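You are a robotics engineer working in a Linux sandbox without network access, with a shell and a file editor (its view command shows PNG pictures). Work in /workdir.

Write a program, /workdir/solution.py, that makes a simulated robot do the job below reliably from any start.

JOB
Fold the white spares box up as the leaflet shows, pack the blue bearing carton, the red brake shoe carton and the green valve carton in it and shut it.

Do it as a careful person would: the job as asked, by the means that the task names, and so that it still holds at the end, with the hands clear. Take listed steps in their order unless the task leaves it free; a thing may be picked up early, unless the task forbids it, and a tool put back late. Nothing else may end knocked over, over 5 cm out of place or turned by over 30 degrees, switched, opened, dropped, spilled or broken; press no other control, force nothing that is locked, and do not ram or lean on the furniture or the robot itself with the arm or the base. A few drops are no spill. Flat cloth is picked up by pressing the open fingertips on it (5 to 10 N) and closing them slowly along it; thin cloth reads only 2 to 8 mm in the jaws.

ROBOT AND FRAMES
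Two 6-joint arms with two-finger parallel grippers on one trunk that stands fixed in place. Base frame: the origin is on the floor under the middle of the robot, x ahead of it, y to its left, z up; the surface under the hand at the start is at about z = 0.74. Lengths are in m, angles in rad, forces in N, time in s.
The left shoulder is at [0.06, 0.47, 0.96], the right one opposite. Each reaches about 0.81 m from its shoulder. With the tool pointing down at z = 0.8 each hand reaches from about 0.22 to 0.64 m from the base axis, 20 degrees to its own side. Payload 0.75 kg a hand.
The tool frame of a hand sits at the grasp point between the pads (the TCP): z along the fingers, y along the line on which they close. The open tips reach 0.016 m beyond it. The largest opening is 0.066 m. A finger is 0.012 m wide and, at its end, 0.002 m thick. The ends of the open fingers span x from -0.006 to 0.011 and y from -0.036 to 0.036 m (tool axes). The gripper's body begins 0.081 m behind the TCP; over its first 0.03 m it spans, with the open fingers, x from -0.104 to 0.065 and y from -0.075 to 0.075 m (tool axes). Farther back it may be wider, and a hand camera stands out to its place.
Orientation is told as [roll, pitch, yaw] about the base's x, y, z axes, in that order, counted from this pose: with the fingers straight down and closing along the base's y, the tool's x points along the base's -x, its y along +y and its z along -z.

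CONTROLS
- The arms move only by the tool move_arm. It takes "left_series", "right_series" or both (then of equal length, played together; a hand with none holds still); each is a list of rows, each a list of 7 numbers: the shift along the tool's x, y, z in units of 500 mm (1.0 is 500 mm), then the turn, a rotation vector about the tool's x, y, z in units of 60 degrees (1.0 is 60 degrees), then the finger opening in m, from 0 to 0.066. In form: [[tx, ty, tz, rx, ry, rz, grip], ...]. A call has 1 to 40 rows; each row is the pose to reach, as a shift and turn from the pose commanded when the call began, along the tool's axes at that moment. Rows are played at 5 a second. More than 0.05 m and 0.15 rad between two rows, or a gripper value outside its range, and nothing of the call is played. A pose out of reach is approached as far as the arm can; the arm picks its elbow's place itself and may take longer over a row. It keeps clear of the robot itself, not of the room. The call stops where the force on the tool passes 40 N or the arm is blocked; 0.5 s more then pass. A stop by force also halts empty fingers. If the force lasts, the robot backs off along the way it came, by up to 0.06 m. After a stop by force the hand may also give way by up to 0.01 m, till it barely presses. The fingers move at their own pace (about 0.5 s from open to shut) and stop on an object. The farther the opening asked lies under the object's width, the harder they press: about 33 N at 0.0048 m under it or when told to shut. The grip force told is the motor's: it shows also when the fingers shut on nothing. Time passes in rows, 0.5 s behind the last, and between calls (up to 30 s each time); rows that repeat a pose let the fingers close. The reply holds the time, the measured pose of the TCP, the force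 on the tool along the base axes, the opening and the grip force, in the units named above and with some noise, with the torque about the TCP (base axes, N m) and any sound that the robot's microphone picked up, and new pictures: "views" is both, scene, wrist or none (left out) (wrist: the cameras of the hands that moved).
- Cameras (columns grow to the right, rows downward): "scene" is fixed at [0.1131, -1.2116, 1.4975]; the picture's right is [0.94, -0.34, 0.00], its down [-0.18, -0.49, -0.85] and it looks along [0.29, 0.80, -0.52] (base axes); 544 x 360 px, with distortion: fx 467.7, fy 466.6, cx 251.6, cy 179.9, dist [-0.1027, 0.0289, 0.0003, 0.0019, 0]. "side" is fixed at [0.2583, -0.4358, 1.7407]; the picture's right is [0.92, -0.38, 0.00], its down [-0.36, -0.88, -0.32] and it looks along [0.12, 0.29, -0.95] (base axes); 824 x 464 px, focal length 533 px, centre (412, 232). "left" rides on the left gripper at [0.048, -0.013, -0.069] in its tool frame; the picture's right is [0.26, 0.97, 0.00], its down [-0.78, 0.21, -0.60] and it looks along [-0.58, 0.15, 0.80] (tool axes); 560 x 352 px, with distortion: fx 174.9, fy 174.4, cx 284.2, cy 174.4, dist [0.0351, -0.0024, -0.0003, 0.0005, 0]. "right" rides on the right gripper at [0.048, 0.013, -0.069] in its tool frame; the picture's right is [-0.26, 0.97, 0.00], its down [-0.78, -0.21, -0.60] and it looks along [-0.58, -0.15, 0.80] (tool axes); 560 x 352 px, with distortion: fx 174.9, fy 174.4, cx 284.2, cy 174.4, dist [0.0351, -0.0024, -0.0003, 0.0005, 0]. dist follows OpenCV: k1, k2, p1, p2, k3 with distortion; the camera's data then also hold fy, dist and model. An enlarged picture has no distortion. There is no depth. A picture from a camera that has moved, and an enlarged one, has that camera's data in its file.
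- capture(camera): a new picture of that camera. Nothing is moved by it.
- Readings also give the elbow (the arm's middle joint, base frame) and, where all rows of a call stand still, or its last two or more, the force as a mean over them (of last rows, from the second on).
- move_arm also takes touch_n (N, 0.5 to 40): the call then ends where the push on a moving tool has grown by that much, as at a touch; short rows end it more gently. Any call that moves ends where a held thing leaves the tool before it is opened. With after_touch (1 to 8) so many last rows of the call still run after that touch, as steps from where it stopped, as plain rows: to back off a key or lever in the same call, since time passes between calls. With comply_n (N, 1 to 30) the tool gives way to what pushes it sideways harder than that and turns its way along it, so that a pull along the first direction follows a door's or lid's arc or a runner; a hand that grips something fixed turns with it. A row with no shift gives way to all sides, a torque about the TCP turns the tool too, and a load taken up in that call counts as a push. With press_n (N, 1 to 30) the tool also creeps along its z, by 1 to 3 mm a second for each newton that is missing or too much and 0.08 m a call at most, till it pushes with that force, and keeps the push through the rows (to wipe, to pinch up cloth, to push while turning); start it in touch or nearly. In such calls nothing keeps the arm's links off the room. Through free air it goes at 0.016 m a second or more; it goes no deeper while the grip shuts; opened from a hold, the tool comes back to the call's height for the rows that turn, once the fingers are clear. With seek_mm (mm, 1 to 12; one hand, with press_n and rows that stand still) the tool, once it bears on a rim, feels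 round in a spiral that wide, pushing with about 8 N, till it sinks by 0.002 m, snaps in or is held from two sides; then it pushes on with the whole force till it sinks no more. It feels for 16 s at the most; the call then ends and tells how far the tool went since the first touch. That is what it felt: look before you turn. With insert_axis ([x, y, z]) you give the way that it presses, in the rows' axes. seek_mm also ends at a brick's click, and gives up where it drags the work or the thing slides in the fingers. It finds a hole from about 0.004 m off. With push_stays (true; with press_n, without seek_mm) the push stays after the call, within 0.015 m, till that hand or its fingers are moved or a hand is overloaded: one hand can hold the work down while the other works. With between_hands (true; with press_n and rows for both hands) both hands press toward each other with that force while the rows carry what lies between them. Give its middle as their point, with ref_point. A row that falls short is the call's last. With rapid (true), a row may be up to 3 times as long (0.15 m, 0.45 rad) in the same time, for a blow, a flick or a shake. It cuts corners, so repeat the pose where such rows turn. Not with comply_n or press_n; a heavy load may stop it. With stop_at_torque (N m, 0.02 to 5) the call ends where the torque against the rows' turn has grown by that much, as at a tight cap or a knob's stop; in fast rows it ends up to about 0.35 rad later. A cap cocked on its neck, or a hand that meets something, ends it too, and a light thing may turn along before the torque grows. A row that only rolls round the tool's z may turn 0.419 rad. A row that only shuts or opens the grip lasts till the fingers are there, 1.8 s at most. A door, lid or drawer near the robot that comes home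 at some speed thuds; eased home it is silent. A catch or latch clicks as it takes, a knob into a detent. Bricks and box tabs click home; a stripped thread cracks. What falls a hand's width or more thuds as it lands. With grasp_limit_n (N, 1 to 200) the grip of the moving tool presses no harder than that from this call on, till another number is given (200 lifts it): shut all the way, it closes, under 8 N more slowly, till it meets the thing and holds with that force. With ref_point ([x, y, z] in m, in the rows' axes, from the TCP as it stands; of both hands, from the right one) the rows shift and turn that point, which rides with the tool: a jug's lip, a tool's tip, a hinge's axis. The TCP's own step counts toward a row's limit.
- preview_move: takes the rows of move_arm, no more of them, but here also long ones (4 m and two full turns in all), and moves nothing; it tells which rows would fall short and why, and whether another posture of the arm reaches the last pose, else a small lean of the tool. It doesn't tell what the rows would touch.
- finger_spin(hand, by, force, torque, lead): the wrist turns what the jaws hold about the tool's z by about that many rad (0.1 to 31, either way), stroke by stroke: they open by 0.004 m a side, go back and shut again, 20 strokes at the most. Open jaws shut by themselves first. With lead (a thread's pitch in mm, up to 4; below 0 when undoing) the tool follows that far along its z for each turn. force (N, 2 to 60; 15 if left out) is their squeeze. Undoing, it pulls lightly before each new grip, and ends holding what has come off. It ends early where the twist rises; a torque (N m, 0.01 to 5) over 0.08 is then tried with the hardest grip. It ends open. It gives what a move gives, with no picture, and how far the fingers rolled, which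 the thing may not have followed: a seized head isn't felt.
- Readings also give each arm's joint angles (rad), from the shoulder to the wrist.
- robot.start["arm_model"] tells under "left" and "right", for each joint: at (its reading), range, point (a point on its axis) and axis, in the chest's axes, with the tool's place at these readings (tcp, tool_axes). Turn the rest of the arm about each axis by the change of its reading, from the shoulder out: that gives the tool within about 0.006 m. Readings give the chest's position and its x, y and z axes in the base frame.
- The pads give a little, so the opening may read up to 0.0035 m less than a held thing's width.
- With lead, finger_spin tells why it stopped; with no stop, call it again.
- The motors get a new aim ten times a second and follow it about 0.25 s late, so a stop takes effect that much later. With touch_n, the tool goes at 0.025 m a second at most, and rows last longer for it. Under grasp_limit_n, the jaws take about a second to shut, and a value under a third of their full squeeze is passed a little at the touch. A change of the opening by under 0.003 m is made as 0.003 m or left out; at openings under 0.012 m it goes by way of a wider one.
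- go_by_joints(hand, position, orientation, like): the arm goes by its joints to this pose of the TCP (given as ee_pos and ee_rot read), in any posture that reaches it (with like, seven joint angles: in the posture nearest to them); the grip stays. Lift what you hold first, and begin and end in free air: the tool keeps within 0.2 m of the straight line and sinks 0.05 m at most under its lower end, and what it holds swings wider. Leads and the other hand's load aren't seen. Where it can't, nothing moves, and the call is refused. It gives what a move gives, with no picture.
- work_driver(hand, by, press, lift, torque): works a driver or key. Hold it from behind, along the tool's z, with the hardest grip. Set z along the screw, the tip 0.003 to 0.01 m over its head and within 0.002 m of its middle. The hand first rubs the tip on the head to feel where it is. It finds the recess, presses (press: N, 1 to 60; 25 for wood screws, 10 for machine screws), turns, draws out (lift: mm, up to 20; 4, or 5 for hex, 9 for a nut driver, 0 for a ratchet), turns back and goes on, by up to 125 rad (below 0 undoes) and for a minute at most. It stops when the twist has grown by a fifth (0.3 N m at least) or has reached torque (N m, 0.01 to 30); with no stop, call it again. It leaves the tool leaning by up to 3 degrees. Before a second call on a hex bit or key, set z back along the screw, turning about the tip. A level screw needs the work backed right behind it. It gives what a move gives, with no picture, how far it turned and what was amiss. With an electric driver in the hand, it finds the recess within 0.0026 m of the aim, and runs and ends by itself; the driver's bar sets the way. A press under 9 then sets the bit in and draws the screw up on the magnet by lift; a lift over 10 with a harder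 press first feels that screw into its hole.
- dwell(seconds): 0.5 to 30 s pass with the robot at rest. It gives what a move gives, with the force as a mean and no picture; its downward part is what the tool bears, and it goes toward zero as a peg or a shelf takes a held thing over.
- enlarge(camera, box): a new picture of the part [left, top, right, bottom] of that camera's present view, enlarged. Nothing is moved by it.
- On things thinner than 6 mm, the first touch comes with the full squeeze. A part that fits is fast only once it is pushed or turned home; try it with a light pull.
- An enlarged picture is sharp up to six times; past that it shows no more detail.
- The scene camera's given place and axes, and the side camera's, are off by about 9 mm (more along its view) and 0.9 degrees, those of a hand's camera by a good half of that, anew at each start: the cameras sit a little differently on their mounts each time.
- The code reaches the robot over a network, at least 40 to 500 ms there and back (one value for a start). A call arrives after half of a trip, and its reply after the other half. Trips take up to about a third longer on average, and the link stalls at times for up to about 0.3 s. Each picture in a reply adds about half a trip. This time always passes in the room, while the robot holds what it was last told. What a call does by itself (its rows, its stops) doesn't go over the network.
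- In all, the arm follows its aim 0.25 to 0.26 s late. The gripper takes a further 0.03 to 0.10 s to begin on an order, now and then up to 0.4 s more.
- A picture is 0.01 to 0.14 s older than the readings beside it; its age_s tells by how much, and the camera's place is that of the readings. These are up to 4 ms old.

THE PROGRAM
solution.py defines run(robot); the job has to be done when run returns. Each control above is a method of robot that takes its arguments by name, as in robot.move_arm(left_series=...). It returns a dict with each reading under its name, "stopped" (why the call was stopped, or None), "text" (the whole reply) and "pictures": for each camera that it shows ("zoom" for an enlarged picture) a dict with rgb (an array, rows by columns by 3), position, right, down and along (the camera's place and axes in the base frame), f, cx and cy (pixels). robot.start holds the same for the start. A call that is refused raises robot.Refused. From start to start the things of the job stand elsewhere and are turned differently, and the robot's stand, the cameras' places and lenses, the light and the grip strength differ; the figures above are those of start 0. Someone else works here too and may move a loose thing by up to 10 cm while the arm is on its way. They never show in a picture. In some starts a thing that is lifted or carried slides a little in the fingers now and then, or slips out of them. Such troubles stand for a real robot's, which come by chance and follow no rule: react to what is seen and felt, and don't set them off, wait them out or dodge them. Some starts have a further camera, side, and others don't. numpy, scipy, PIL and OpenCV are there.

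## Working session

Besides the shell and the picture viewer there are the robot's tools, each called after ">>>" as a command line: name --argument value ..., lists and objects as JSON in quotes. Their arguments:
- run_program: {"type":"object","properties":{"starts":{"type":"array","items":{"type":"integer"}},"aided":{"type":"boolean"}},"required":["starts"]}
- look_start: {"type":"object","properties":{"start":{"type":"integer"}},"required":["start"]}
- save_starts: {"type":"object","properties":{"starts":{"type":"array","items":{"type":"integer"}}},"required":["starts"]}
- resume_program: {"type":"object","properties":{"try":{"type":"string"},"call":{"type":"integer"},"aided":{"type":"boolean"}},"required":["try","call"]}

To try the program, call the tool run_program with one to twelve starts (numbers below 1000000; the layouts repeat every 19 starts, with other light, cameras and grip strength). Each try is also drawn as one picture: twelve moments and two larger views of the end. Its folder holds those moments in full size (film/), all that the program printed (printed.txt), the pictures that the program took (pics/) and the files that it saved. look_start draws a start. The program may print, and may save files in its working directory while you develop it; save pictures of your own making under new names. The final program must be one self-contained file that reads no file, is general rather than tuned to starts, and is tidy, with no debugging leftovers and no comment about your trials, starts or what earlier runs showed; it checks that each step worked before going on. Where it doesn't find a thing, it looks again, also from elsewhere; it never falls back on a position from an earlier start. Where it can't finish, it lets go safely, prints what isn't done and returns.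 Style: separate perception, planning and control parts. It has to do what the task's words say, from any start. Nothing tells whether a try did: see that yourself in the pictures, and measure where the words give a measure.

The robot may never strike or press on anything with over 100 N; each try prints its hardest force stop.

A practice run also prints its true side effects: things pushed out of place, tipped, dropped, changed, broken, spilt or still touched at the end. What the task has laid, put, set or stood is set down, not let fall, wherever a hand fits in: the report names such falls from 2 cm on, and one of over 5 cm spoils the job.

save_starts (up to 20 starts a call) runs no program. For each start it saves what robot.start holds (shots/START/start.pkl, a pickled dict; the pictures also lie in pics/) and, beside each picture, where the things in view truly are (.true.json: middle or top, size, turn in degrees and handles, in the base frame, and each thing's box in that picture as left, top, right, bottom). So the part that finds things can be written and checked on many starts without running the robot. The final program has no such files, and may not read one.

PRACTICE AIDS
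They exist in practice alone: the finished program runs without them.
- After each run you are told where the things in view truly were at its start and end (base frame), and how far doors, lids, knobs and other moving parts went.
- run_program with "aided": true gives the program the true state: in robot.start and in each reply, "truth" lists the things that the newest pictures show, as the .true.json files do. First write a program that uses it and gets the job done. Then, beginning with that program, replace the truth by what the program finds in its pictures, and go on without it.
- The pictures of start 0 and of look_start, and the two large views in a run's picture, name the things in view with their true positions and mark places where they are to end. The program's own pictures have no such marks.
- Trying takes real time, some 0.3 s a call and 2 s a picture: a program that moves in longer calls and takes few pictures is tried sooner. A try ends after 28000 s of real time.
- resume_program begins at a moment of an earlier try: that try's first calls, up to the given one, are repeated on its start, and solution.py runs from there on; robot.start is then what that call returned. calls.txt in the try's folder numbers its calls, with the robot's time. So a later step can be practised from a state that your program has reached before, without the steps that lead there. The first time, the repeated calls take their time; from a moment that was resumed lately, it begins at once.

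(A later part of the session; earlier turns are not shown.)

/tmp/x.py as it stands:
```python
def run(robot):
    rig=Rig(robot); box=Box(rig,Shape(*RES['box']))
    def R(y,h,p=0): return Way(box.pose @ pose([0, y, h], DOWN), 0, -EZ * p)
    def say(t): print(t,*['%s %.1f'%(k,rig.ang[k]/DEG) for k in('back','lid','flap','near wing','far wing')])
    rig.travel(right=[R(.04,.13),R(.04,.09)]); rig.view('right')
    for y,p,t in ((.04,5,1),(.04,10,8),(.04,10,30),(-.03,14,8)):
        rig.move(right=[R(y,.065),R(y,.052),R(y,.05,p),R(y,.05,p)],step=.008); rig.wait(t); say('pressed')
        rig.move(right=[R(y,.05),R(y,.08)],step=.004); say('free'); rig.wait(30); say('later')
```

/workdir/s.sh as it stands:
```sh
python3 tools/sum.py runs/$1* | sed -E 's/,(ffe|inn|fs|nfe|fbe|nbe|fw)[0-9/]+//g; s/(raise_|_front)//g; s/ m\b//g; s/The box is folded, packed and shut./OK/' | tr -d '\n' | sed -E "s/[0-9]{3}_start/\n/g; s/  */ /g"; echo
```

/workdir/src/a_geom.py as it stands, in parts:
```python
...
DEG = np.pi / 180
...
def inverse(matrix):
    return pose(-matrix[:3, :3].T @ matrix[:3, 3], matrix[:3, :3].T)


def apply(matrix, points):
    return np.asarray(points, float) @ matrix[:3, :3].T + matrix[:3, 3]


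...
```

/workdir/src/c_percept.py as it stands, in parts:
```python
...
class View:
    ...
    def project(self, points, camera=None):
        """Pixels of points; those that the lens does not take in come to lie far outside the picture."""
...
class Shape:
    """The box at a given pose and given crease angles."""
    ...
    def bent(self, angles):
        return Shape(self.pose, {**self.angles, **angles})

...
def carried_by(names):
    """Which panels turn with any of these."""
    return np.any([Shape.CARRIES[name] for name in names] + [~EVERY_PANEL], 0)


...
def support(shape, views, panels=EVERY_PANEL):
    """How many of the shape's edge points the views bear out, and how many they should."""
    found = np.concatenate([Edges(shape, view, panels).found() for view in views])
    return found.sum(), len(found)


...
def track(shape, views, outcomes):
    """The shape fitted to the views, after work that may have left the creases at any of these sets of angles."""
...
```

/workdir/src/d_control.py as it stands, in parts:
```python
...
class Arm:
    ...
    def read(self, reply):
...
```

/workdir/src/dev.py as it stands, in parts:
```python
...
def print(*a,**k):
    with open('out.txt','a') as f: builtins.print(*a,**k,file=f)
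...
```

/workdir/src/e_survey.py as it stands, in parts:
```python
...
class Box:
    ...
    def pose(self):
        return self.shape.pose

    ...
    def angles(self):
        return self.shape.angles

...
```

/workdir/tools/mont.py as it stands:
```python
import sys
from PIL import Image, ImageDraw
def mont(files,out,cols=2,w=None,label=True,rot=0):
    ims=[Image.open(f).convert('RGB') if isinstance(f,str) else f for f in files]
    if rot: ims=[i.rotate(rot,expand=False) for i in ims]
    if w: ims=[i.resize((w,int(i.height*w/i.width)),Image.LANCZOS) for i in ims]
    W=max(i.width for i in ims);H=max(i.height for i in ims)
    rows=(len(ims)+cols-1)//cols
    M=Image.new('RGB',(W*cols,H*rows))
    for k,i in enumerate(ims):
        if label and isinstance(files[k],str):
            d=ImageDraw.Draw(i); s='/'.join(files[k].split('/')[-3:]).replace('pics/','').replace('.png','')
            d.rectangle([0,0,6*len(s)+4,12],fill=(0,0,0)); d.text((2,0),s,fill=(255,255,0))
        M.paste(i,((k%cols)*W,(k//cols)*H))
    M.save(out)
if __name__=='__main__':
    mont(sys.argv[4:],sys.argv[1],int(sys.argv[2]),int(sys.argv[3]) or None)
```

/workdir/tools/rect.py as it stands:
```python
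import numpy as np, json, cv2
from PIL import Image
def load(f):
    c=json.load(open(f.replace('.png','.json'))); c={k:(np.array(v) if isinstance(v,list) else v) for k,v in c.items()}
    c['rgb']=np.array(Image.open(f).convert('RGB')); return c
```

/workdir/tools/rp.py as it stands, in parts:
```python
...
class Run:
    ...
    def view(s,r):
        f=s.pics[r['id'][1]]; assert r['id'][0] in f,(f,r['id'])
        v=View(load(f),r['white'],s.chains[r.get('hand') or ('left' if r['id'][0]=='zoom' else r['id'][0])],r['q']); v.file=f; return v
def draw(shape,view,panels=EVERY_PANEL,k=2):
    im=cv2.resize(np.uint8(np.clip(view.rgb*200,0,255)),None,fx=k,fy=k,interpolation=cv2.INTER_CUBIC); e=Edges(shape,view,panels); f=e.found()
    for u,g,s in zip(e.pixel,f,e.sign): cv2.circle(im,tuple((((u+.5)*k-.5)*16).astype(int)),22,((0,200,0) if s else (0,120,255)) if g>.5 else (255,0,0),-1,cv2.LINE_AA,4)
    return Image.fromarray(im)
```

```bash
cd /workdir && cat src/g_job.py src/dev.py src/x.py
```

```text
# ======================================================================================
# The job
# ======================================================================================


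class Job:
    """The steps of the leaflet, each repeated until the pictures show that it has worked."""

    def __init__(self, rig):
        self.rig, self.box, self.place = rig, None, SIDE_PLACE

    def degrees(self, name):
        return self.box.angles[name] / DEG

    def attempt(self, action):
        try:
            action()
        except Trouble as trouble:
            print(f"Starting this step afresh: {trouble}")
            self.rig.let_go()
            return False
        return True

    def keep_in_place(self, slack):
        for _ in range(4):
            gap = pose_gap(self.place, self.box.pose)
            if max(np.linalg.norm(gap[:3]), 0.15 * abs(gap[5])) < slack:
                return
            self.attempt(lambda: move_box(self.box, self.place))
            self.box.survey()
            slack += 2 * MM

    def repeat(self, action, done, results, tries, slack=0.018):
        """Do the action until it is done. `results` holds the sets of crease angles that it may end with."""
        for _ in range(tries):
            if not done():
                self.keep_in_place(slack)
                self.attempt(action)
                self.box.survey(results)
        if not done():
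            raise Trouble("the card does not stay as it should: " + ", ".join(results[0]))

    def stand_up(self, name, aside, hold, least):
        ears = [ear for ear, panel in PANELS.items() if panel.parent == name]
        results = [result for splay in ((0, -5, -10) if ears else (0,))
                   for result in outcomes({name: range(0, 99, 2)} | dict.fromkeys(ears, [splay]))]
        levels = itertools.cycle(Folder.LEVELS)
        self.repeat(lambda: Folder(self.box, name, aside, next(levels)).work(hold),
                    lambda: self.degrees(name) > least, results, 16)

    def find_box(self):
        self.box = Box(self.rig, calibrate(self.rig))

    def raise_sides(self):
        self.keep_in_place(8 * MM)
        for name in ("near side", "far side"):
            self.stand_up(name, -0.03, 15, 82)

    def turn_ears_in(self):
        self.place = EAR_PLACE
        for name in ("far front ear", "far back ear", "near back ear", "near front ear"):
            self.repeat(lambda: fold_ear(self.box, name), lambda: self.degrees(name) > 82,
                        outcomes({name: range(-12, 105, 2)}), 5, 0.012)

    def raise_front(self):
        self.stand_up("inner", 0.0, SETTING_TIME, 68)
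        self.repeat(lambda: Roller(self.box).work(), lambda: self.degrees("front") > 43, outcomes({"front": range(70)}), 7)

    def make_room(self):
        packer = Packer(self.box)
        for colour in CARTONS:
            for _ in range(3):
                carton = packer.finder.find(colour)
                if not crowds(carton.spot, PACKING_PLACE):
                    break
                self.attempt(lambda: packer.shift(colour, carton, PACKING_PLACE))
        self.place = PACKING_PLACE

    def lock_front(self):
        sprung = outcomes({"front": range(30, 72), "top": (0, 16, 32), "inner": [80]})
        locked = outcomes({"front": [90], "top": [82], "inner": [98]})
        self.repeat(lambda: Locker(self.box).work(), lambda: self.degrees("front") > 83, locked + sprung, 5, 5 * MM)

    def raise_lid(self):
        self.place = LID_PLACE
        for name, aside in (("near wing", 0.0), ("far wing", 0.0), ("flap", -0.02)):
            self.stand_up(name, aside, 8, 80)
        self.place = PACKING_PLACE
        self.repeat(lambda: Closer(self.box).raise_lid(), lambda: self.degrees("back") > 27, outcomes({"back": range(60)}), 4, 8 * MM)

    def pack(self):
        packer = Packer(self.box)
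        for turn in range(18):
            self.keep_in_place(0.012)
            inside = packer.finder.look_into(self.box.pose)
            strays = [covered for covered in inside.values() if astray(covered).any()]
            missing = [colour for colour in CARTONS if colour not in inside]
            if not strays and not missing:
                return
            if strays:
                self.attempt(lambda: packer.tidy(strays[0]))
            elif self.attempt(lambda: packer.fetch(missing[turn // 4 % len(missing)])):
                continue
            self.box.survey()
        raise Trouble("a carton does not get into the box")

    def shut(self):
        self.box.survey(outcomes({"back": range(15, 60)}))
        self.repeat(lambda: Closer(self.box).shut(), lambda: slope("lid", self.box.angles) > 177 * DEG,
                    outcomes({"back": range(29, 90, 3), "lid": range(2, 97, 2)}), 3)


def run(robot):
    job = Job(Rig(robot))
    steps = [("finding the box", job.find_box), ("raising the side walls", job.raise_sides),
             ("turning the ears in", job.turn_ears_in), ("raising the front wall", job.raise_front),
             ("making room for the box", job.make_room), ("locking the front wall", job.lock_front),
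             ("folding the lid up", job.raise_lid), ("packing the cartons", job.pack), ("shutting the box", job.shut)]
    for number, (_, step) in enumerate(steps):
        try:
            step()
        except Trouble as trouble:
            job.rig.let_go()
            print(f"Stopped, as {trouble}. Not done: {', '.join(name for name, _ in steps[number:])}.")
            return
    print("The box is folded, packed and shut.")


import pickle,builtins,time as _time
np.set_printoptions(suppress=True,linewidth=200)
def print(*a,**k):
    with open('out.txt','a') as f: builtins.print(*a,**k,file=f)
def dump(name,x):
    with open(name,'ab') as f: pickle.dump(x,f)
NAMES={'right back ear':'near back ear','right side':'near side','back wall':'back','right lid wing':'near wing','right front ear':'near front ear','lid':'lid','front wall':'front','left back ear':'far back ear','left side':'far side','left lid wing':'far wing','left front ear':'far front ear','inner wall':'inner','wall top':'top','lid flap':'flap'}
short=lambda n: ''.join(w[0] for w in n.split()) if ' ' in n else n
_Rig=Rig
T0=_time.time()
class Rig(_Rig):
    quiet=False
    def __init__(s,robot):
        global RIG; RIG=s
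        _Rig.__init__(s,robot); s.n=0; s.ang={}; s.B=np.eye(4); s.shown={}; s.things={}; s.npic=0
        s.truth(robot.start)
    def truth(s,r):
        T=r.get('truth') or []; A=[];W=[];b=None
        for t in T:
            s.things[t['name']]=t
            if t['name']=='white spares box': b=t; A.append(0); W.append(complex(*t['centre'][:2]))
            elif t['name'][17:] in NAMES: s.ang[NAMES[t['name'][17:]]]=t['now']*DEG
        PV={'back wall':-81.5j,'front wall':81.5j,'right side':-101.5,'left side':101.5}
        for t in T:
            if t['name'][17:] in PV: A.append(PV[t['name'][17:]]*MM); W.append(complex(*t['pivot'][:2]))
        if b:
            A=np.array(A);W=np.array(W); y0=(b['yaw']-180)*DEG
            yaw=wrap(y0+np.clip(wrap(np.angle(((W-W.mean())*np.conj(A-A.mean())).sum())-y0),-.5*DEG,.5*DEG)*(len(A)>2)); c=W.mean()-A.mean()*np.exp(1j*yaw)
            s.B=pose([c.real,c.imag,0.74],rot(EZ*yaw)); s.bs='box %.3f %.3f %.1f'%(c.real,c.imag,yaw/DEG)+(' tilt %s'%b['tilt'] if b['tilt'] else '')
    def view(s,hand,part=None):
        v=_Rig.view(s,hand,part); v.id=(hand if part is None else 'zoom',s.npic-1); v.hand=hand; v.sense=s.arms[hand].sense; v.wh=s.arms[hand].white; return v
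    def call(s,name,**kw):
        r=_Rig.call(s,name,**kw); s.n+=1; s.t=r.get('time',getattr(s,'t',0)); s.truth(r); o=[]; s.npic+=name in('capture','enlarge')
        for h,a in s.arms.items():
            if h+'_series' in kw and not s.quiet:
                Bi=inverse(BOX.pose if 'BOX' in globals() else s.B); f=lambda v:'(%s)'%' '.join('%.0f'%x for x in v)
                o+=[h[0]+f((Bi@a.tip)[:3,3]*1000),'e'+f(Bi[:3,:3]@(a.tip-a.wanted)[:3,3]*1000),'g%.1f/%.0f'%(a.opening*1000,a.squeeze)]+['F%.0f'%np.linalg.norm(a.force)]*int(np.linalg.norm(a.force)>22)
        if hasattr(s,'bs') and (np.abs(pose_gap(s.B,s.shown.get('B',np.eye(4)))*[1,1,1,0,0,.1]).max()>0.002 or 'tilt' in s.bs and r.get('truth')): o.append(s.bs); s.shown['B']=s.B
        for k,v in s.ang.items():
            if abs(v-s.shown.get(k,0))>1.4*DEG: o.append('%s %.0f'%(short(k),v/DEG)); s.shown[k]=v
        for k,t in s.things.items():
            if 'carton' in k and k.split()[0] in ('red','green','blue') and np.abs(np.array(t['centre'])-s.shown.get(k,0)).max()>0.0025:
                o.append('%s %s %s%s'%(k.split()[0],t['centre'],t['yaw'],' tilt %s'%t['tilt'] if t.get('tilt') else '')); s.shown[k]=np.array(t['centre'])
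        if r.get('stopped'): o.append('STOP '+r['stopped'][:110])
        o+=[k+str(r[k]) for k in r if 'out of reach' in k]+[l for l in r.get('text','').split('\n') if 'heard' in l]
        if o: print(s.n,'t%.0f'%s.t,*o)
        dump('log.pkl',dict(n=s.n,name=name,kw=kw,ang=dict(s.ang),B=s.B,wall=_time.time()-T0,cpu=_time.process_time(),arms={h:dict(aim=a.aim,wanted_q=a.wanted_q,q=a.q,sense=a.sense,push=a.push,grip=a.grip,trims=a.trims,white=a.white) for h,a in s.arms.items()},
            box=(BOX.pose,dict(BOX.angles)) if 'BOX' in globals() else None,reply={k:v for k,v in r.items() if k not in('pictures','truth')}))
        return r
def vrec(v): return dict(id=v.id,hand=v.hand,q=v.q,sense=v.sense,white=v.wh)
_fit_arms=fit_arms
def fit_arms(chains,sightings,place):
    box,m=_fit_arms(chains,sightings,place); g=pose_gap(box,RIG.B); RIG.gauge=box@inverse(RIG.B)
    print('CAL gauge',(g[:2]*1000).round(1),round(g[5]/DEG,2),[sum(s[0]==h for s in sightings) for h in HANDS],m.round(1))
    dump('sight.pkl',([(h,vrec(v),T,C) for h,v,T,C in sightings],place,RIG.B)); return box,m
_calibrate=calibrate
def calibrate(rig):
    rig.quiet=True; sh=_calibrate(rig); rig.quiet=False
    for h,a in rig.arms.items(): print('CAL',h,'tip',(a.chain.tip*1000).round(1),'mount',(a.chain.errors[18:21]*1000).round(1),'joints',(a.chain.errors[:6]/DEG).round(1),'wall %.0f cpu %.0f'%(_time.time()-T0,_time.process_time()))
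    dump('cal.pkl',({h:a.chain.__dict__ for h,a in rig.arms.items()},rig.gauge)); return sh
def perr(P):
    g=pose_gap(P,RIG.gauge@RIG.B); return 'err(%.1f %.1f %.1f)'%(g[0]*1000,g[1]*1000,g[5]/DEG) if RIG.ang else 'at(%.3f %.3f %.1f)'%(P[0,3],P[1,3],np.arctan2(P[1,0],P[0,0])/DEG)
_Box=Box
class Box(_Box):
    def __init__(s,*a):
        global BOX; _Box.__init__(s,*a); BOX=s
    def survey(s,worked=({},)):
        s.rig.quiet=True
        try: _Box.survey(s,worked)
        finally: s.rig.quiet=False
    def adopt(s,guess,views,worked=({},)):
        ok=_Box.adopt(s,guess,views,worked); R=s.rig
        dump('looks.pkl',dict(n=R.n,guess=(guess.pose,guess.angles),views=[vrec(v) for v in views],worked=worked,B=R.gauge@R.B,ang=dict(R.ang),out=(s.pose,s.angles),ok=ok))
        print(R.n,' LOOK',ok,'%d/%d'%support(s.shape,views),perr(s.pose),*['%s %.0f/%.0f'%(short(k),v/DEG,R.ang.get(k,0)/DEG) for k,v in s.angles.items() if k in worked[0] or R.ang and abs(v-R.ang.get(k,0))>3*DEG])
        return ok
_fit_carton=fit_carton
def fit_carton(view,colour,near):
    c=_fit_carton(view,colour,near); t=[t for k,t in RIG.things.items() if k.startswith(colour) and 'carton' in k]
    dump('cartons.pkl',dict(n=RIG.n,view=vrec(view),colour=colour,near=near,t=t))
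    print(RIG.n,' CARTON',colour,near.round(3)[:2],c and (c.size*1000,(apply(inverse(BOX.pose),c.spot)[:2]*1000).round())+(('err',((c.spot-apply(RIG.gauge,t[0]['centre']))[:2]*1000).round(1),round(float((np.arctan2(c.pose[1,0],c.pose[0,0])/DEG-t[0]['yaw']+90)%180-90))) if t else ()))
    return c
_contents=contents
def contents(view,place):
    c=_contents(view,place); dump('contents.pkl',dict(n=RIG.n,view=vrec(view),place=place))
    print(RIG.n,' INSIDE',*['%s %d %s %s'%(k,len(v),(v.min(0)*1000).round(),(v.max(0)*1000).round()) for k,v in c.items()]); return c
def _wrap(name):
    f=getattr(Job,name)
    def g(s,*a):
        if 'RES' in globals():
            if not RES.get('on') and name!=RES['step']:
                if s.box is None: s.box=Box(s.rig,Shape(*RES['box']))
                s.place={'make_room':PACKING_PLACE,'turn_ears_in':EAR_PLACE}.get(name,s.place)
                return
            RES['on']=True
        print('==',name,'call',s.rig.n,'wall %.0f cpu %.0f'%(_time.time()-T0,_time.process_time())); f(s,*a)
        if 'RES' in globals() and name==RES['last']: raise Trouble('practice ends')
    setattr(Job,name,g)
for _n in 'find_box raise_sides turn_ears_in raise_front make_room lock_front raise_lid pack shut'.split(): _wrap(_n)
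_init=Rig.__init__
def _resumed(s,robot):
    if 'RES' not in globals(): return _init(s,robot)
    st=dict(RES['reply'],**robot.start); st.update(arm_model=RES['AM'],pictures={h:dict(position=[0,0,0],right=EX,down=EY,along=EZ) for h in HANDS}); robot.start.update(st)
    _init(s,robot); s.n=RES['n']; s.ang=RES['ang']; s.shown=dict(s.ang); s.B=RES['B']; s.gauge=RES['gauge']
    for h,a in s.arms.items(): a.chain.__dict__.update(RES['chains'][h]); a.__dict__.update(RES['arms'][h])
Rig.__init__=_resumed
_bite=Folder.bite
def bite(s,*a):
    if type(s) is Folder: print(s.rig.n,' BITE',short(s.name),'%.0f %.1f'%(s.angle/DEG,s.level/DEG))
    _bite(s,*a)
Folder.bite=bite
```

```bash
cd /workdir && cat > tools/frc.py <<'E'
import sys,pickle,numpy as np
def load(p):
    o=[]
    with open(p,'rb') as f:
        while True:
            try:o.append(pickle.load(f))
            except EOFError: return o
import glob
run,a,b=sys.argv[1],int(sys.argv[2]),int(sys.argv[3])
p=glob.glob('runs/%s/**/log.pkl'%run,recursive=True)[0]
for e in load(p):
    if a<=e['n']<=b and 'left_wrist_force' in e['reply']:
        r=e['reply']; print(e['n'],e['name'],'L',r['left_ee_pos'],r['left_wrist_force'],'R',r['right_ee_pos'],r['right_wrist_force'],(r.get('stopped') or '')[:300])
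E
python3 tools/frc.py 057_start39 54 69; echo; python3 tools/frc.py 057_start43 66 69;  echo; python3 tools/frc.py 057_start101 66 69; echo; python3 tools/frc.py 057_start41 74 78; echo; python3 tools/frc.py 057_start43 82 85; sh s.sh 057
```

```text
55 move_arm L [0.3024, 0.3005, 1.0249] [5.9, -4.5, 3.2] R [0.3188, -0.4211, 1.0262] [2.0, 0.5, -0.8] 
56 move_arm L [0.3017, 0.3019, 1.0243] [5.0, -3.8, 1.4] R [0.3866, -0.1875, 0.8038] [1.4, 0.5, 3.0] 
58 move_arm L [0.3016, 0.302, 1.0242] [3.6, -2.0, 0.8] R [0.3891, -0.1807, 0.7612] [-8.6, -6.7, 16.2] 
59 move_arm L [0.3015, 0.302, 1.0242] [3.4, -2.6, 1.2] R [0.4035, -0.2916, 0.7622] [3.2, 5.9, 6.6] 
60 move_arm L [0.3015, 0.302, 1.0243] [3.3, -2.9, 0.9] R [0.4074, -0.2935, 0.8429] [-0.2, -0.4, -6.9] 
61 move_arm L [0.3011, 0.2987, 1.0304] [0.5, -0.4, -6.3] R [0.3236, -0.2802, 0.909] [1.9, 0.6, -6.4] 
63 move_arm L [0.3011, 0.2984, 1.0314] [0.5, -1.0, -4.7] R [0.411, -0.3618, 0.9077] [-8.1, -0.7, -1.2] 
65 move_arm L [0.4442, -0.0354, 0.8028] [1.3, -2.2, 3.2] R [0.3965, -0.3163, 0.7996] [1.6, 0.5, 3.9] 
67 move_arm L [0.4421, -0.0339, 0.7615] [-6.0, 7.5, 15.9] R [0.3956, -0.3204, 0.7606] [-2.5, -0.5, 17.5] 
68 move_arm L [0.4353, -0.0396, 0.7622] [-0.4, -1.3, 0.0] R [0.4009, -0.3268, 0.7611] [3.7, -0.1, 3.2] stopped in row 3 (right hand): the force on the tool passed its limit at 40 N (the readings are from after the stop); the commanded pose is now the measured one
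69 move_arm L [0.4389, -0.037, 0.7624] [-0.2, -1.5, 0.9] R [0.3995, -0.3233, 0.7613] [3.0, 1.4, -1.2] 

67 move_arm L [0.374, -0.0412, 0.7638] [-7.9, 12.4, 17.4] R [0.427, -0.316, 0.759] [-1.2, -0.5, 19.3] 
68 move_arm L [0.3929, -0.0621, 0.7646] [8.8, -12.7, -2.0] R [0.4133, -0.3383, 0.7606] [-6.1, -1.8, 2.5] stopped in row 3 (left hand): the force on the tool passed its limit at 40 N (the readings are from after the stop); the commanded pose is now the measured one
69 move_arm L [0.3928, -0.062, 0.7645] [7.3, -12.5, -2.0] R [0.4151, -0.3364, 0.7617] [-3.7, -1.0, 2.3] 

67 move_arm L [0.38, -0.0249, 0.759] [-7.8, 14.2, 17.7] R [0.4329, -0.3083, 0.7597] [-6.9, -3.3, 19.2] 
68 move_arm L [0.3995, -0.0557, 0.7593] [7.3, -12.2, -0.4] R [0.4088, -0.3427, 0.7612] [-8.0, -3.3, 2.8] stopped in row 4 (left hand): the force on the tool passed its limit at 40 N (the readings are from after the stop); the commanded pose is now the measured one
69 move_arm L [0.3994, -0.0556, 0.7594] [5.3, -8.5, -1.7] R [0.4093, -0.3422, 0.7611] [-5.1, -2.7, -0.3] 

74 move_arm L [0.447, -0.0513, 0.809] [1.1, -1.6, 3.5] R [0.3988, -0.3323, 0.801] [0.9, -0.2, 4.2] 
76 move_arm L [0.4509, -0.0527, 0.7687] [-2.5, 3.4, 12.8] R [0.3972, -0.3302, 0.7589] [-1.6, -1.9, 22.5] 
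77 move_arm L [0.4374, -0.0529, 0.7732] [-8.0, 10.8, 3.7] R [0.4031, -0.3335, 0.7597] [2.7, 0.6, 0.1] stopped in row 3 (right hand): the force on the tool passed its limit at 40 N (the readings are from after the stop); the commanded pose is now the measured one
78 move_arm L [0.4405, -0.0514, 0.7734] [-8.9, 11.1, 3.3] R [0.4023, -0.3315, 0.7594] [4.3, 1.7, -2.5] 

83 move_arm L [0.3893, -0.0601, 0.7641] [-2.4, 6.1, 14.3] R [0.4125, -0.3392, 0.7591] [-2.6, -0.7, 18.8] 
84 move_arm L [0.3983, -0.0659, 0.7645] [8.5, -12.5, -1.7] R [0.408, -0.3452, 0.7602] [-6.1, -2.4, 2.8] stopped in row 2 (left hand): the force on the tool passed its limit at 40 N (the readings are from after the stop); the commanded pose is now the measured one
85 move_arm L [0.3983, -0.0659, 0.7645] [8.3, -11.9, -2.6] R [0.4094, -0.3442, 0.761] [-5.0, -2.0, 3.0] 

101 | sides@55: LOST@64 LOST@64 FORCE@68 ns20 ns86 fs7 fs13 fs29 fs85 | ffe92 ffe88 fbe91 nbe90 nfe89 front@206: inn16 inn25 inn80 fro23 fro38 fro49 | G B R lock@291: click,click@320 fro90 lid@328: inn98/92 inn98/92,nw22 inn98/92,nw87 inn98/92 inn98/92 inn98/92 inn98/92,fla17 inn98/92,fla38 inn98/92,fla38 inn98/92,fla84 inn98/92 inn98/92,bac38 pack@452: in() G G in() G G in(g) B B in(gb) R R in(gbr) shut@519: inn98/92,bac37 inn98/93,bac89,lid95 OK
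112 | sides@55: ns12 ns25 ns85 fs0 fs-0 fs11 fs27 fs87 | ffe93 ffe89 fbe91 nbe89 nfe90 front@228: inn15 inn26 inn80 fro23 fro39 fro50 | G?@307 G?@308 G?@309 G?@312 G?@313 G G G B R lock@335: slack@352 click,click@367 fro91,ns84/89 lid@375: nw11 nw25 nw87 fw6 fw43/8 inn98 inn98 inn98 inn98 inn98 inn99 inn99,fla12 inn99 inn99,fla26 inn99,fla88 inn99 inn99,bac40 pack@562: in() G G in(g) B B in(gb) R R in(gbr) shut@613: inn99,bac40 bac88,lid96 OK
28 | sides@55: LOST@64 LOST@64 slack@87 ns16 ns30 ns85 fs17 fs28 fs87 | ffe91 ffe88 fbe91 nbe90 nfe89 front@211: inn7 inn19 inn29 inn78 fro23 fro39 fro48 | G B R lock@314: click,click@342 fro91,ns84/89 lid@350: inn98/92 slack@363 inn98/92,nw18 inn98/92,nw33 inn98/92 inn98/92,nw86 inn98/92 inn98/92 inn98/92 inn98/92 inn98/92 inn98/92 inn98/92,fla20 inn98/92,fla88 inn98/92 inn98/92,bac38 pack@507: in() G G in() G G in(g) B B in(g) B B in(gb) R R in(gbr) shut@590: inn98/92,bac38 inn98/93,bac88,lid94 OK
39 | sides@55: FORCE@68 ns20 FORCE@103 ns24 ns24 ns87 fs10 fs24 fs87 | ffe90 ffe89 fbe91 nbe90 nfe89 front@227: inn17 inn27 inn79 fro24 fro39 fro48 | G B R lock@312: click,click@340 fro91 lid@348: inn98 inn98,nw21 inn98,nw87 inn98 inn98 inn98 inn98,fla19 inn98,fla88 inn98 inn98,bac39 pack@454: in() G G in(g) B B in(gb) R R in(gb) R R in(gbr) shut@521: inn98,bac38 bac88,lid93 OK
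41 | sides@55: LOST@64 LOST@64 FORCE@77 ns24/19 ns87 fs5 fs10 fs26 fs87 | ffe89 ffe88 fbe91 nbe90 nfe90 front@232: inn16 inn25 inn80 fro23 fro38 fro49 | G B R lock@317: click,click@346 fro91 lid@354: inn99/91 inn99/91,nw8 inn99/91,nw24 inn99/91,nw87 inn99/91 inn99/91 inn99/91 inn99/91 inn99/91 inn99/91,fla19 inn99/91,fla37 inn99/91 inn99/91,fla85 inn99/91 inn99/91,bac38 pack@500: in() G G in(g) B B in(gb) R R in(gb) R R in(gbr) shut@567: inn99/91,bac37 inn99/92,bac89,lid95 OK
43 | sides@55: FORCE@68 FORCE@84 ns19 ns87 fs10 fs24 fs87 | ffe90 ffe89 fbe91 nbe90 nfe90 front@204: inn16 inn26 inn76 fro24 fro39 fro50 | G B R lock@289: click,click@318 fro91 lid@326: inn98/92 inn98/92,nw20 inn98/92,nw87 inn98/92 inn98/92 inn98/92 inn98/92,fla18 inn98/92,fla30 inn98/92 inn98/92,fla86 inn98/92 inn98/92,bac38 pack@450: in() G G in() G G in(g) B B in(gb) R R in(gbr) shut@517: inn98/92,bac38 inn98/93,bac89,lid95 OK
44 | sides@55: LOST@64 LOST@64 slack@78+ ns19 ns32 ns84 fs10 fs23 fs86 | ffe91 ffe89 fbe90 nbe90 nfe89 front@211: inn17 inn27 inn80 fro23 fro38 fro50 | G B?@293 B R lock@299: click,click@327 fro90 lid@335: inn98/92 inn98/92,nw23 inn98/92,nw87 inn98/92 inn98/92 inn98/92,fla20 inn99/92,fla88 inn99/92 inn99/92,bac39 pack@431: in() G G in() G G in() G G in(g) B B in(gb) R R in(gbr) shut@514: inn99/92,bac38 inn99/93,bac89,lid95 OK
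45 | sides@55: LOST@64 LOST@64 ns17 ns30 ns84 fs19 fs33 fs86 | ffe90 ffe89 fbe90 nbe90 nfe89 front@201: inn16 inn24 inn80 fro24 fro38 fro48 | G B R lock@294: click,click@321 fro91 lid@329: inn98/93 inn98/93,nw19 inn98/93,nw87 inn98/93 inn98/93 inn98/93 inn98/93 inn98/93 inn98/93,fla18 inn99/93,fla31 inn99/93 inn99/93,fla86 inn99/93 inn99/93,bac38 pack@465: in() G G in(g) B B in(g) B B in(gb) R R in(gbr) shut@532: inn99/93,bac37 inn99/94,bac89,lid95 OK
49 | sides@55: ns1 ns21 ns87 fs19 fs33 fs87 | ffe90 ffe89 fbe92 nbe90 nfe91 front@191: inn16 inn28 inn80 fro24 fro38 fro48 | G B B B B B R lock@312: click,click@341 fro91 lid@349: inn98/92 inn98/92,nw21 inn98/92,nw87 inn99/92 inn99/92 inn99/92 inn99/92 inn99/92,fla18 inn99/92,fla31 inn99/92,fla31 inn99/92,fla86 inn99/92 inn99/93,bac39 pack@475: in() G G in(g) B B in(gb) R R in(gbr) shut@526: inn99/93,bac38 inn99/93,bac88,lid97 OK
56 | sides@55: ns14 ns26 ns85 fs20 fs87 | ffe91 ffe89 fbe90 nbe90 nfe89 front@190: inn15 inn25 inn79 fro23 fro38 fro50 | G B R lock@275: click,click@303 fro90 lid@311: inn98/93 inn98/93,nw8 inn98/93,nw22 inn98/93 inn98/93,nw87 inn98/93 inn98/93 inn98/93 inn99/93 inn99/93,fla17 slack@416 inn99/93,fla30 inn99/93,fla88 inn99/93 inn99/94,bac38 pack@457: in() G G in() G G in(g) B B in(gb) R R in(gbr) shut@524: inn99/94,bac37 inn99,bac88,lid92 OK
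57 | sides@55: ns20 ns86 fs11 fs27 fs87 | ffe91 ffe88 fbe91 nbe90 nfe90 front@181: inn16 inn28 inn28 inn78 fro24 fro39 fro48 | G G G B R lock@287: FORCE@315 fro54 click,click@352 fro90 lid@360: inn98 inn98,nw21 inn98,nw87 inn98 inn98 inn98 inn98,fla18 inn98,fla35 inn98 inn98,fla86 inn98 inn98,bac38 pack@484: in() G G in(g) B B in(gb) R R in(gb) R R in(gbr) shut@551: inn98,bac38 inn98,bac88,lid96 OK
70 | sides@55: LOST@64 LOST@64 ns23 ns86 fs6 fs22 fs87 | ffe92 ffe89 fbe90 nbe90 nfe90 front@208: inn7 inn18 inn26 inn81 fro23 fro39 fro50 | G B R lock@311: click,click@339 fro90 lid@347: inn98 slack@360+ inn98,nw20 inn98,nw87 inn98 inn98 inn98 inn98,fla19 inn98,fla32 inn99/94 inn99/94,fla88 inn99/94 inn99/94,bac40 pack@473: in() G G in(g) B B in(gb) R R in(gbr) shut@524: inn99/94,bac39 inn99/94,bac88,lid95 OK
```

```bash
cd /workdir && for d in runs/05[1-7]_start*; do f=$(find $d -name out.txt | head -1); [ -n "$f" ] && awk -v d=$(basename $d) '/== pack/{p=1} /== shut/{p=0} p&&/STOP/{print d": "substr($0,1,200)}' $f; done; cat o.sh; sh o.sh 057_start57 306 322; sh o.sh 057_start39 98 106
```

```text
054_start29: 574 t1218 l(52 178 86) e(18 164 -3) g3.5/0 red [0.398, 0.155, 0.749] 146.0 STOP stopped in row 9 (left hand): the held thing left the tool; the commanded pose is now the measured one
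054_start35: 629 t1333 l(283 336 84) e(315 310 -5) g26.6/0 blue [0.582, 0.306, 0.749] -145.0 STOP stopped in row 5 (left hand): the held thing left the tool; the commanded pose is now the measured one
# sh o.sh run first last
awk -v a=$2 -v b=$3 '$1+0>=a && $1+0<=b' /workdir/runs/$1/out.txt | cut -c1-${4:-160}; echo
306 t644 l(38 75 21) e(-2 -3 1) g11.8/12 inner 123 top 49
307 t646 l(38 77 20) e(-2 -1 1) g7.9/32 top 56
308 t648 inner 122 fs 88
309 t653 r(-77 75 71) e(-2 -4 -5) g0.0/26 box 0.387 -0.081 10.9 ns 88 top 58
310 t654 l(41 79 21) e(1 1 1) g8.3/14
311 t655 r(-76 75 57) e(-1 -4 -3) g0.0/25
312 t656 l(42 80 21) e(2 2 1) g8.3/14 r(-75 76 56) e(-0 -3 -0) g0.0/26 inner 120
313 t658 l(42 81 20) e(2 3 1) g8.4/14 r(-75 76 55) e(0 -3 -1) g0.0/26 F28 box 0.388 -0.079 11.3 top 60
314 t659 l(42 81 19) e(2 3 -0) g8.5/14 r(-75 76 55) e(0 -3 -1) g0.0/25 F32 inner 114 top 66
315 t661 l(39 81 19) e(-1 3 -1) g8.7/12 r(-80 61 31) e(-5 -17 -25) g0.0/0 box 0.385 -0.080 11.5 inner 107 top 73 STOP stopped in row 3 (right hand): the force o
316 t662 l(41 75 23) e(1 -3 3) g20.3/1 box 0.386 -0.079 10.9 tilt 1 inner 106 front 89 top 57
317 t666 r(-84 62 31) e(-9 -17 -25) g0.0/0 box 0.385 -0.081 10.5 tilt 2
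318 t670 r(-74 -98 102) e(1 2 2) g0.0/0 box 0.385 -0.078 9.6 tilt 1 top 55
319 t674 l(42 81 115) e(2 1 0) g65.5/0 box 0.390 -0.103 8.3 nfe 86 ns 86 inner 78 front 52 top 37 ffe 88

99  LOOK True 258/266 err(0.2 -0.3 0.5) ns 20/19 nfe 0/0 nbe 1/0
100 t146 r(-142 -30 52) e(-0 -0 1) g65.9/0
102 t148 r(-131 -29 7) e(2 1 1) g42.9/0
103 t150 r(-129 -27 9) e(-22 3 -27) g21.1/33 box 0.430 -0.230 -4.8 ns 22 STOP stopped in row 3 (right hand): the force on the tool passed its limit at 40 N (the
104 t151 r(-130 -27 9) e(-0 -0 -0) g33.1/0 ns 20
105 t152 r(-139 -29 76) e(-1 -2 -2) g45.1/0
106 t154 r(-160 -55 132) e(-0 -4 -3) g57.1/0
```

```bash
cd /workdir && for d in runs/05[47]_start*; do echo -n "$(basename $d): "; awk '/== lock_front/{p=1} /== raise_lid/{p=0} p' $d/out.txt | python3 -c "
import sys,re
o=[]
for l in sys.stdin:
    m=re.search(r'l\((-?\d+) (-?\d+) (-?\d+)\).*r\((-?\d+) (-?\d+) (-?\d+)\) e\((-?\d+) (-?\d+) (-?\d+)\)',l)
    if m: o.append('%s/%s'%(m[2],m[5])+('c' if 'click' in l else '')+('S' if 'STOP' in l else ''))
    else:
        m=re.search(r'r\((-7\d) (-?\d+) (-?\d+)\) e\((-?\d+) (-?\d+) (-?\d+)\)',l)
        if m and int(m[2])>50: o.append('[%s e%s z%s]'%(m[2],m[5],m[3]))
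print(*o)"; done
```

```text
054_start19: [75 e-4 z71] [78 e-1 z59] 80/78 80/78 80/77 80/77 80/76c
054_start21: [71 e-8 z71] [73 e-3 z59] 76/73 78/72c
054_start23: [75 e-4 z71] [79 e-2 z58] 81/79 81/79 81/79 81/78c
054_start27: [74 e-5 z71] [77 e-2 z58] 79/77 79/77 79/76 78/76c
054_start28: 
054_start29: 63/-116S 67/-116 [76 e-3 z69] [82 e3 z77] [80 e-2 z61] 81/78 81/78 81/77 81/76c
054_start31: [74 e-5 z69] [76 e-4 z57] 80/76 80/76 80/75c
054_start32: [74 e-5 z71] [76 e-2 z59] 80/77 81/77 81/77 81/75c
054_start33: 68/-115S 65/-115 [81 e2 z79] [77 e-1 z61] 78/75 79/75 79/74 79/73c
054_start34: [76 e-3 z71] [81 e0 z59] 81/80 81/79 81/79 82/78 82/78c
054_start35: [74 e-5 z69] [76 e-3 z57] 79/76 79/76 80/75c
054_start36: [74 e-5 z69] [77 e-1 z58] 81/77 81/77 81/77 82/77 82/77 82/76 82/76c [76 e-0 z56]
057_start101: [74 e-5 z69] [76 e-2 z58] 78/76 79/75 79/75 79/75 79/74c [74 e-4 z53]
057_start112: 67/-113 [73 e-6 z66] [83 e4 z80] [83 e-0 z64] 85/81 85/81 85/81 85/80 85/80 86/80c [79 e-5 z52]
057_start28: [74 e-5 z70] [76 e-1 z59] 78/76 78/76 78/74 78/73c [73 e-4 z53]
057_start39: [76 e-3 z71] [78 e-2 z58] 80/77 80/77 80/76 80/75c [75 e-4 z53]
057_start41: [75 e-4 z70] [80 e-0 z60] 82/78 82/78 82/78 82/77 83/77c [77 e-3 z54]
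057_start43: [73 e-6 z70] [78 e-2 z59] 81/78 82/78 82/78 82/78 82/77c [77 e-4 z53]
057_start44: [73 e-6 z70] [75 e-3 z58] 79/75 79/75 79/74 79/73c [73 e-5 z53]
057_start45: [74 e-5 z69] [76 e-2 z59] 78/75 79/75 79/74c [72 e-5 z53]
057_start49: [75 e-4 z71] [77 e-3 z58] 83/78 83/77 83/77 83/77 83/76c [75 e-4 z52]
057_start56: [75 e-4 z71] [77 e-1 z60] 78/75 78/75 78/75 78/74c [74 e-4 z52]
057_start57: [75 e-4 z71] [75 e-4 z57] 80/76 81/76 81/76 81/61S [73 e-6 z70] [76 e-0 z60] 78/75 77/75 77/75 77/74c [73 e-3 z53]
057_start70: [78 e-1 z72] [79 e0 z59] 81/79 81/79 81/78 81/78c [77 e-2 z54]
```

```bash
cd /workdir && sh o.sh 057_start39 84 140 130; sh o.sh 057_start112 420 470 130
```

```text
84 t116 l(-23 149 4) e(2 4 1) g0.0/26 r(5 -125 2) e(-4 4 1) g0.0/23 box 0.416 -0.230 -3.9
85 t118 l(-24 143 85) e(1 -2 0) g0.0/26 r(11 -127 85) e(2 1 1) g0.0/23 box 0.415 -0.232 -3.2
89  LOOK True 279/287 err(0.1 -0.5 0.6)
90 t126 r(-127 -33 50) e(-0 -3 1) g65.9/0
91  BITE ns 0 -3.1
92 t130 r(-130 -34 -0) e(-2 -4 -1) g65.8/0 F26
93 t131 r(-126 -34 -0) e(-2 -4 -1) g54.1/10 F28
94 t133 r(-115 -29 20) e(-2 1 -2) g50.9/8 F27 box 0.420 -0.230 -3.7 ns 48
95 t137 r(-127 -31 100) e(0 -1 0) g65.9/0 box 0.424 -0.229 -4.2 ns 19
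99  LOOK True 258/266 err(0.2 -0.3 0.5) ns 20/19 nfe 0/0 nbe 1/0
100 t146 r(-142 -30 52) e(-0 -0 1) g65.9/0
102 t148 r(-131 -29 7) e(2 1 1) g42.9/0
103 t150 r(-129 -27 9) e(-22 3 -27) g21.1/33 box 0.430 -0.230 -4.8 ns 22 STOP stopped in row 3 (right hand): the force on the tool
104 t151 r(-130 -27 9) e(-0 -0 -0) g33.1/0 ns 20
105 t152 r(-139 -29 76) e(-1 -2 -2) g45.1/0
106 t154 r(-160 -55 132) e(-0 -4 -3) g57.1/0
107 t155 r(-161 -58 130) e(-1 -3 -3) g65.9/0
108 t157 r(-169 -59 198) e(1 -1 -1) g65.9/0
112  LOOK True 264/272 err(0.1 -0.3 0.4) ns 24/20 nfe -2/0 nbe -1/0
113 t168 l(-0 166 41) e(-0 0 -4) g0.0/26 r(-4 -110 40) e(-4 -0 -4) g0.0/26
115 t170 l(1 166 3) e(1 0 1) g0.0/26 r(-4 -110 2) e(-4 -0 1) g0.0/26 F23
116 t171 l(-26 164 4) e(5 6 1) g0.0/26 r(-13 -116 2) e(-4 1 2) g0.0/26 box 0.418 -0.233 -2.8
117 t173 l(-30 159 82) e(1 1 -4) g0.0/26 r(-7 -116 82) e(1 1 -1) g0.0/26
121  LOOK True 263/271 err(-0.4 -0.4 0.7) ns 24/20
122 t182 r(-140 -31 53) e(-0 -1 -1) g65.9/0
124 t184 r(-129 -29 7) e(2 1 1) g44.0/0
125 t185 r(-104 -27 37) e(3 3 4) g1.9/33 box 0.421 -0.233 -3.6 ns 77
126 t186 r(-104 -27 37) e(3 3 4) g1.9/33
127 t190 r(-73 -29 25) e(2 1 7) g2.9/32 box 0.418 -0.233 -2.8 ns 140 nbe -5 nfe -5
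128 t205 ns 146 nbe -23 nfe -22
129 t209 r(-104 -29 101) e(1 1 0) g39.8/0 box 0.414 -0.234 -2.4 ns 87 nbe -10 nfe -10
133  LOOK True 371/378 err(1.0 0.1 0.4) ns 87/87 nfe -10/-10 nbe -9/-10
134 t218 r(125 -32 45) e(-3 -2 -4) g65.8/0
135  BITE fs 0 -3.1
136 t222 r(126 -31 -1) e(-1 -1 -2) g64.8/0 F32
137 t223 r(125 -31 -1) e(1 -1 -2) g54.2/9
138 t226 r(110 -33 16) e(-4 -3 -7) g40.3/0 box 0.405 -0.234 -4.2 fs 10
139 t229 r(128 -30 98) e(1 0 -1) g65.8/0 box 0.402 -0.234 -3.5

423  LOOK True 384/394 err(1.0 0.5 0.1) nw 87/86
424 t1037 r(117 -229 50) e(-2 -3 -0) g59.8/0
425  BITE fw 0 -3.1
426 t1042 r(116 -226 -1) e(-3 0 -2) g58.9/0 F29
427 t1043 r(113 -227 -2) e(-2 -1 -3) g49.3/9 box 0.431 -0.122 -7.2
428 t1046 r(100 -228 14) e(-6 -2 -6) g35.2/0 box 0.431 -0.122 -9.0 fw 6
429 t1050 r(118 -225 100) e(-1 1 -0) g60.8/0
433  LOOK True 403/414 err(1.3 0.2 -0.0) fw 6/6
434 t1061 r(118 -222 49) e(-2 4 -1) g60.8/0
435  BITE fw 6 -2.3
436 t1065 r(115 -225 -2) e(-5 1 -3) g60.2/0 F25
437 t1067 r(113 -226 -1) e(-3 0 -3) g56.0/11
438 t1070 r(103 -228 17) e(-6 -2 -6) g43.8/0 box 0.429 -0.120 -11.3 fw 8
439 t1074 r(119 -225 100) e(-0 1 0) g60.2/0
443  LOOK True 413/422 err(1.2 0.2 0.2) fw 43/8
444 t1085 r(122 -224 62) e(-2 2 -1) g65.9/0
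446 t1088 r(112 -224 5) e(-2 2 0) g36.2/0 fw 2
447 t1090 r(97 -225 14) e(-3 1 -2) g0.0/19 box 0.426 -0.114 -14.2 fw 6
448 t1092 r(97 -225 14) e(-3 1 -2) g0.0/19
449 t1095 r(85 -225 11) e(-0 1 1) g0.0/19
451 t1108 r(103 -224 101) e(-2 2 0) g40.0/0
455  LOOK True 401/411 err(1.2 0.0 -0.0) inner 98/95 fw 36/6
456 t1119 r(99 -14 74) e(-3 -4 -7) g65.9/0
458 t1123 r(100 -12 11) e(-1 -2 -5) g1.9/26
459 t1126 r(104 -10 99) e(2 0 -2) g40.0/0 box 0.435 -0.113 -7.4
463  LOOK True 375/404 err(0.9 0.0 0.1) inner 98/95 fw 37/6
464 t1137 r(125 -226 56) e(-1 -0 -3) g65.9/0
466 t1140 r(116 -223 5) e(-1 3 0) g37.8/0 fw 2
467 t1143 r(100 -224 18) e(-1 2 -2) g0.0/20 box 0.433 -0.109 -9.5 fw 6
468 t1144 r(100 -224 18) e(-1 2 -2) g0.0/20
469 t1147 r(82 -225 13) e(1 1 1) g0.0/20
```

```bash
cd /workdir && sh o.sh 057_start112 470 520 130 | grep -E "LOOK|BITE"; cat tools/rp.py; ls tools; ls runs/057_start112 runs/057_start112/pics | head -30
```

```text
475  LOOK True 403/412 err(0.9 0.3 0.2) inner 98/95 fw 3/6
477  BITE fw 3 -2.3
485  LOOK True 416/424 err(1.1 0.2 -0.0) inner 98/95 fw 21/17
497  LOOK True 401/410 err(1.0 0.1 0.0) inner 98/95 fw 88/87
499  LOOK True 569/580 err(1.0 0.2 0.1) inner 99/95 fw 88/87
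501  BITE flap 0 -3.1
509  LOOK True 398/407 err(0.8 0.2 0.2) inner 99/95 flap 12/13
517  LOOK True 377/387 err(1.0 0.7 -0.0) inner 99/95
519  BITE flap 12 -2.3
"""offline replay helpers"""
import sys,time,pickle,json,glob,os
sys.path.insert(0,'/workdir/tools')
exec(''.join(open(f).read() for f in sorted(glob.glob('/workdir/src/[a-z]_*.py'))))
from mont import mont
from rect import load
from PIL import Image
np.set_printoptions(suppress=True,linewidth=170)
short=lambda n: ''.join(w[0] for w in n.split()) if ' ' in n else n
def records(f):
    out=[]
    if not os.path.exists(f): return out
    with open(f,'rb') as h:
        while True:
            try: out.append(pickle.load(h))
            except EOFError: return out
class Run:
    def __init__(s,d):
        s.d=d=d.rstrip('/'); k=d.split('start')[-1]
        c=[f for f in sorted(glob.glob('/workdir/runs/*_start%s/cal.pkl'%k)) if f.split('/')[-2]<=d.split('/')[-1]][-1]
        ch,s.gauge=records(c)[-1]; s.chains={}
        for h in HANDS: s.chains[h]=Chain.__new__(Chain); s.chains[h].__dict__.update(ch[h])
        s.pics=sorted((f for f in glob.glob(d+'/pics/*.png') if not os.path.basename(f).startswith('000')),key=lambda f:int(os.path.basename(f).split('_')[0]))
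        s.looks=records(d+'/looks.pkl'); s.cartons=records(d+'/cartons.pkl')
    def view(s,r):
        f=s.pics[r['id'][1]]; assert r['id'][0] in f,(f,r['id'])
        v=View(load(f),r['white'],s.chains[r.get('hand') or ('left' if r['id'][0]=='zoom' else r['id'][0])],r['q']); v.file=f; return v
def draw(shape,view,panels=EVERY_PANEL,k=2):
    im=cv2.resize(np.uint8(np.clip(view.rgb*200,0,255)),None,fx=k,fy=k,interpolation=cv2.INTER_CUBIC); e=Edges(shape,view,panels); f=e.found()
    for u,g,s in zip(e.pixel,f,e.sign): cv2.circle(im,tuple((((u+.5)*k-.5)*16).astype(int)),22,((0,200,0) if s else (0,120,255)) if g>.5 else (255,0,0),-1,cv2.LINE_AA,4)
    return Image.fromarray(im)
bites.py
bites2.py
cal0.py
cal1.py
cal2.py
cal3.py
ed.py
env.py
frc.py
layout.py
logs.py
mkcal0.py
mock.py
mock2.py
mont.py
rect.py
res.py
rp.py
sum.py
t1.py
t_cart.py
t_look.py
top.py
txt.py
runs/057_start112:
cal.pkl
calls.txt
cartons.pkl
contents.pkl
film
film.png
log.pkl
looks.pkl
out.txt
pics
printed.txt
sight.pkl
solution.py

runs/057_start112/pics:
000_left.json
000_left.png
000_right.json
000_right.png
000_scene.json
000_scene.png
000_side.json
000_side.png
002_right.json
002_right.png
003_right.json
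003_right.png
006_right.json
006_right.png
```

```bash
cd /workdir && cat > /tmp/a.py <<'E'
exec(open('/workdir/tools/rp.py').read())
R=Run('/workdir/runs/057_start112')
ims=[]
for L in R.looks:
    if L['n'] in (433,443,455):
        vs=[R.view(r) for r in L['views']]
        sh=track(Shape(*L['guess']),vs,L['worked'])
        mv=carried_by(['far wing'])
        print(L['n'],'fit',sh.angles['far wing']/DEG,'true',L['ang']['far wing']/DEG)
        print(*['%d:%.0f/%d'%(a,*support(sh.bent({'far wing':a*DEG}),vs,mv)) for a in range(0,60,3)])
        if L['n']==443:
            for v in vs:
                c=v.project(apply(sh.pose,[0.12,-0.21,0])).astype(int)
                for a in (8,43):
                    im=draw(sh.bent({'far wing':a*DEG}),v,k=4); ims.append(im.crop((c[0]*4-300,c[1]*4-200,c[0]*4+300,c[1]*4+200)))
                print(apply(inverse(sh.pose),v.pose[:3,3]))
W=Image.new('RGB',(1200,800))
for i,im in enumerate(ims): W.paste(im,(600*(i%2),400*(i//2)))
W.save('/workdir/v/a.png')
E
python3 /tmp/a.py
```

```text
433 fit 5.702383462829581 true 6.0
0:14/15 3:15/15 6:15/15 9:15/15 12:14/16 15:14/17 18:14/19 21:17/26 24:15/27 27:14/27 30:14/27 33:13/27 36:13/26 39:14/22 42:16/22 45:16/21 48:17/20 51:17/20 54:13/18 57:11/17
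443 fit 42.78391225011712 true 7.699999999999999
0:13/14 3:13/13 6:13/13 9:14/14 12:15/15 15:15/16 18:16/18 21:19/23 24:18/23 27:17/23 30:18/23 33:18/23 36:21/21 39:19/19 42:18/18 45:17/17 48:17/17 51:15/17 54:13/16 57:10/14
[-0.13464898 -0.064435    0.23831154]
[ 0.0232991  -0.18783548  0.23876816]
455 fit 36.493956579128074 true 5.7
0:12/12 3:13/13 6:13/13 9:14/14 12:14/14 15:14/14 18:19/20 21:20/22 24:20/22 27:20/22 30:20/22 33:21/22 36:17/19 39:16/17 42:15/17 45:15/16 48:13/16 51:12/16 54:11/16 57:8/14
```

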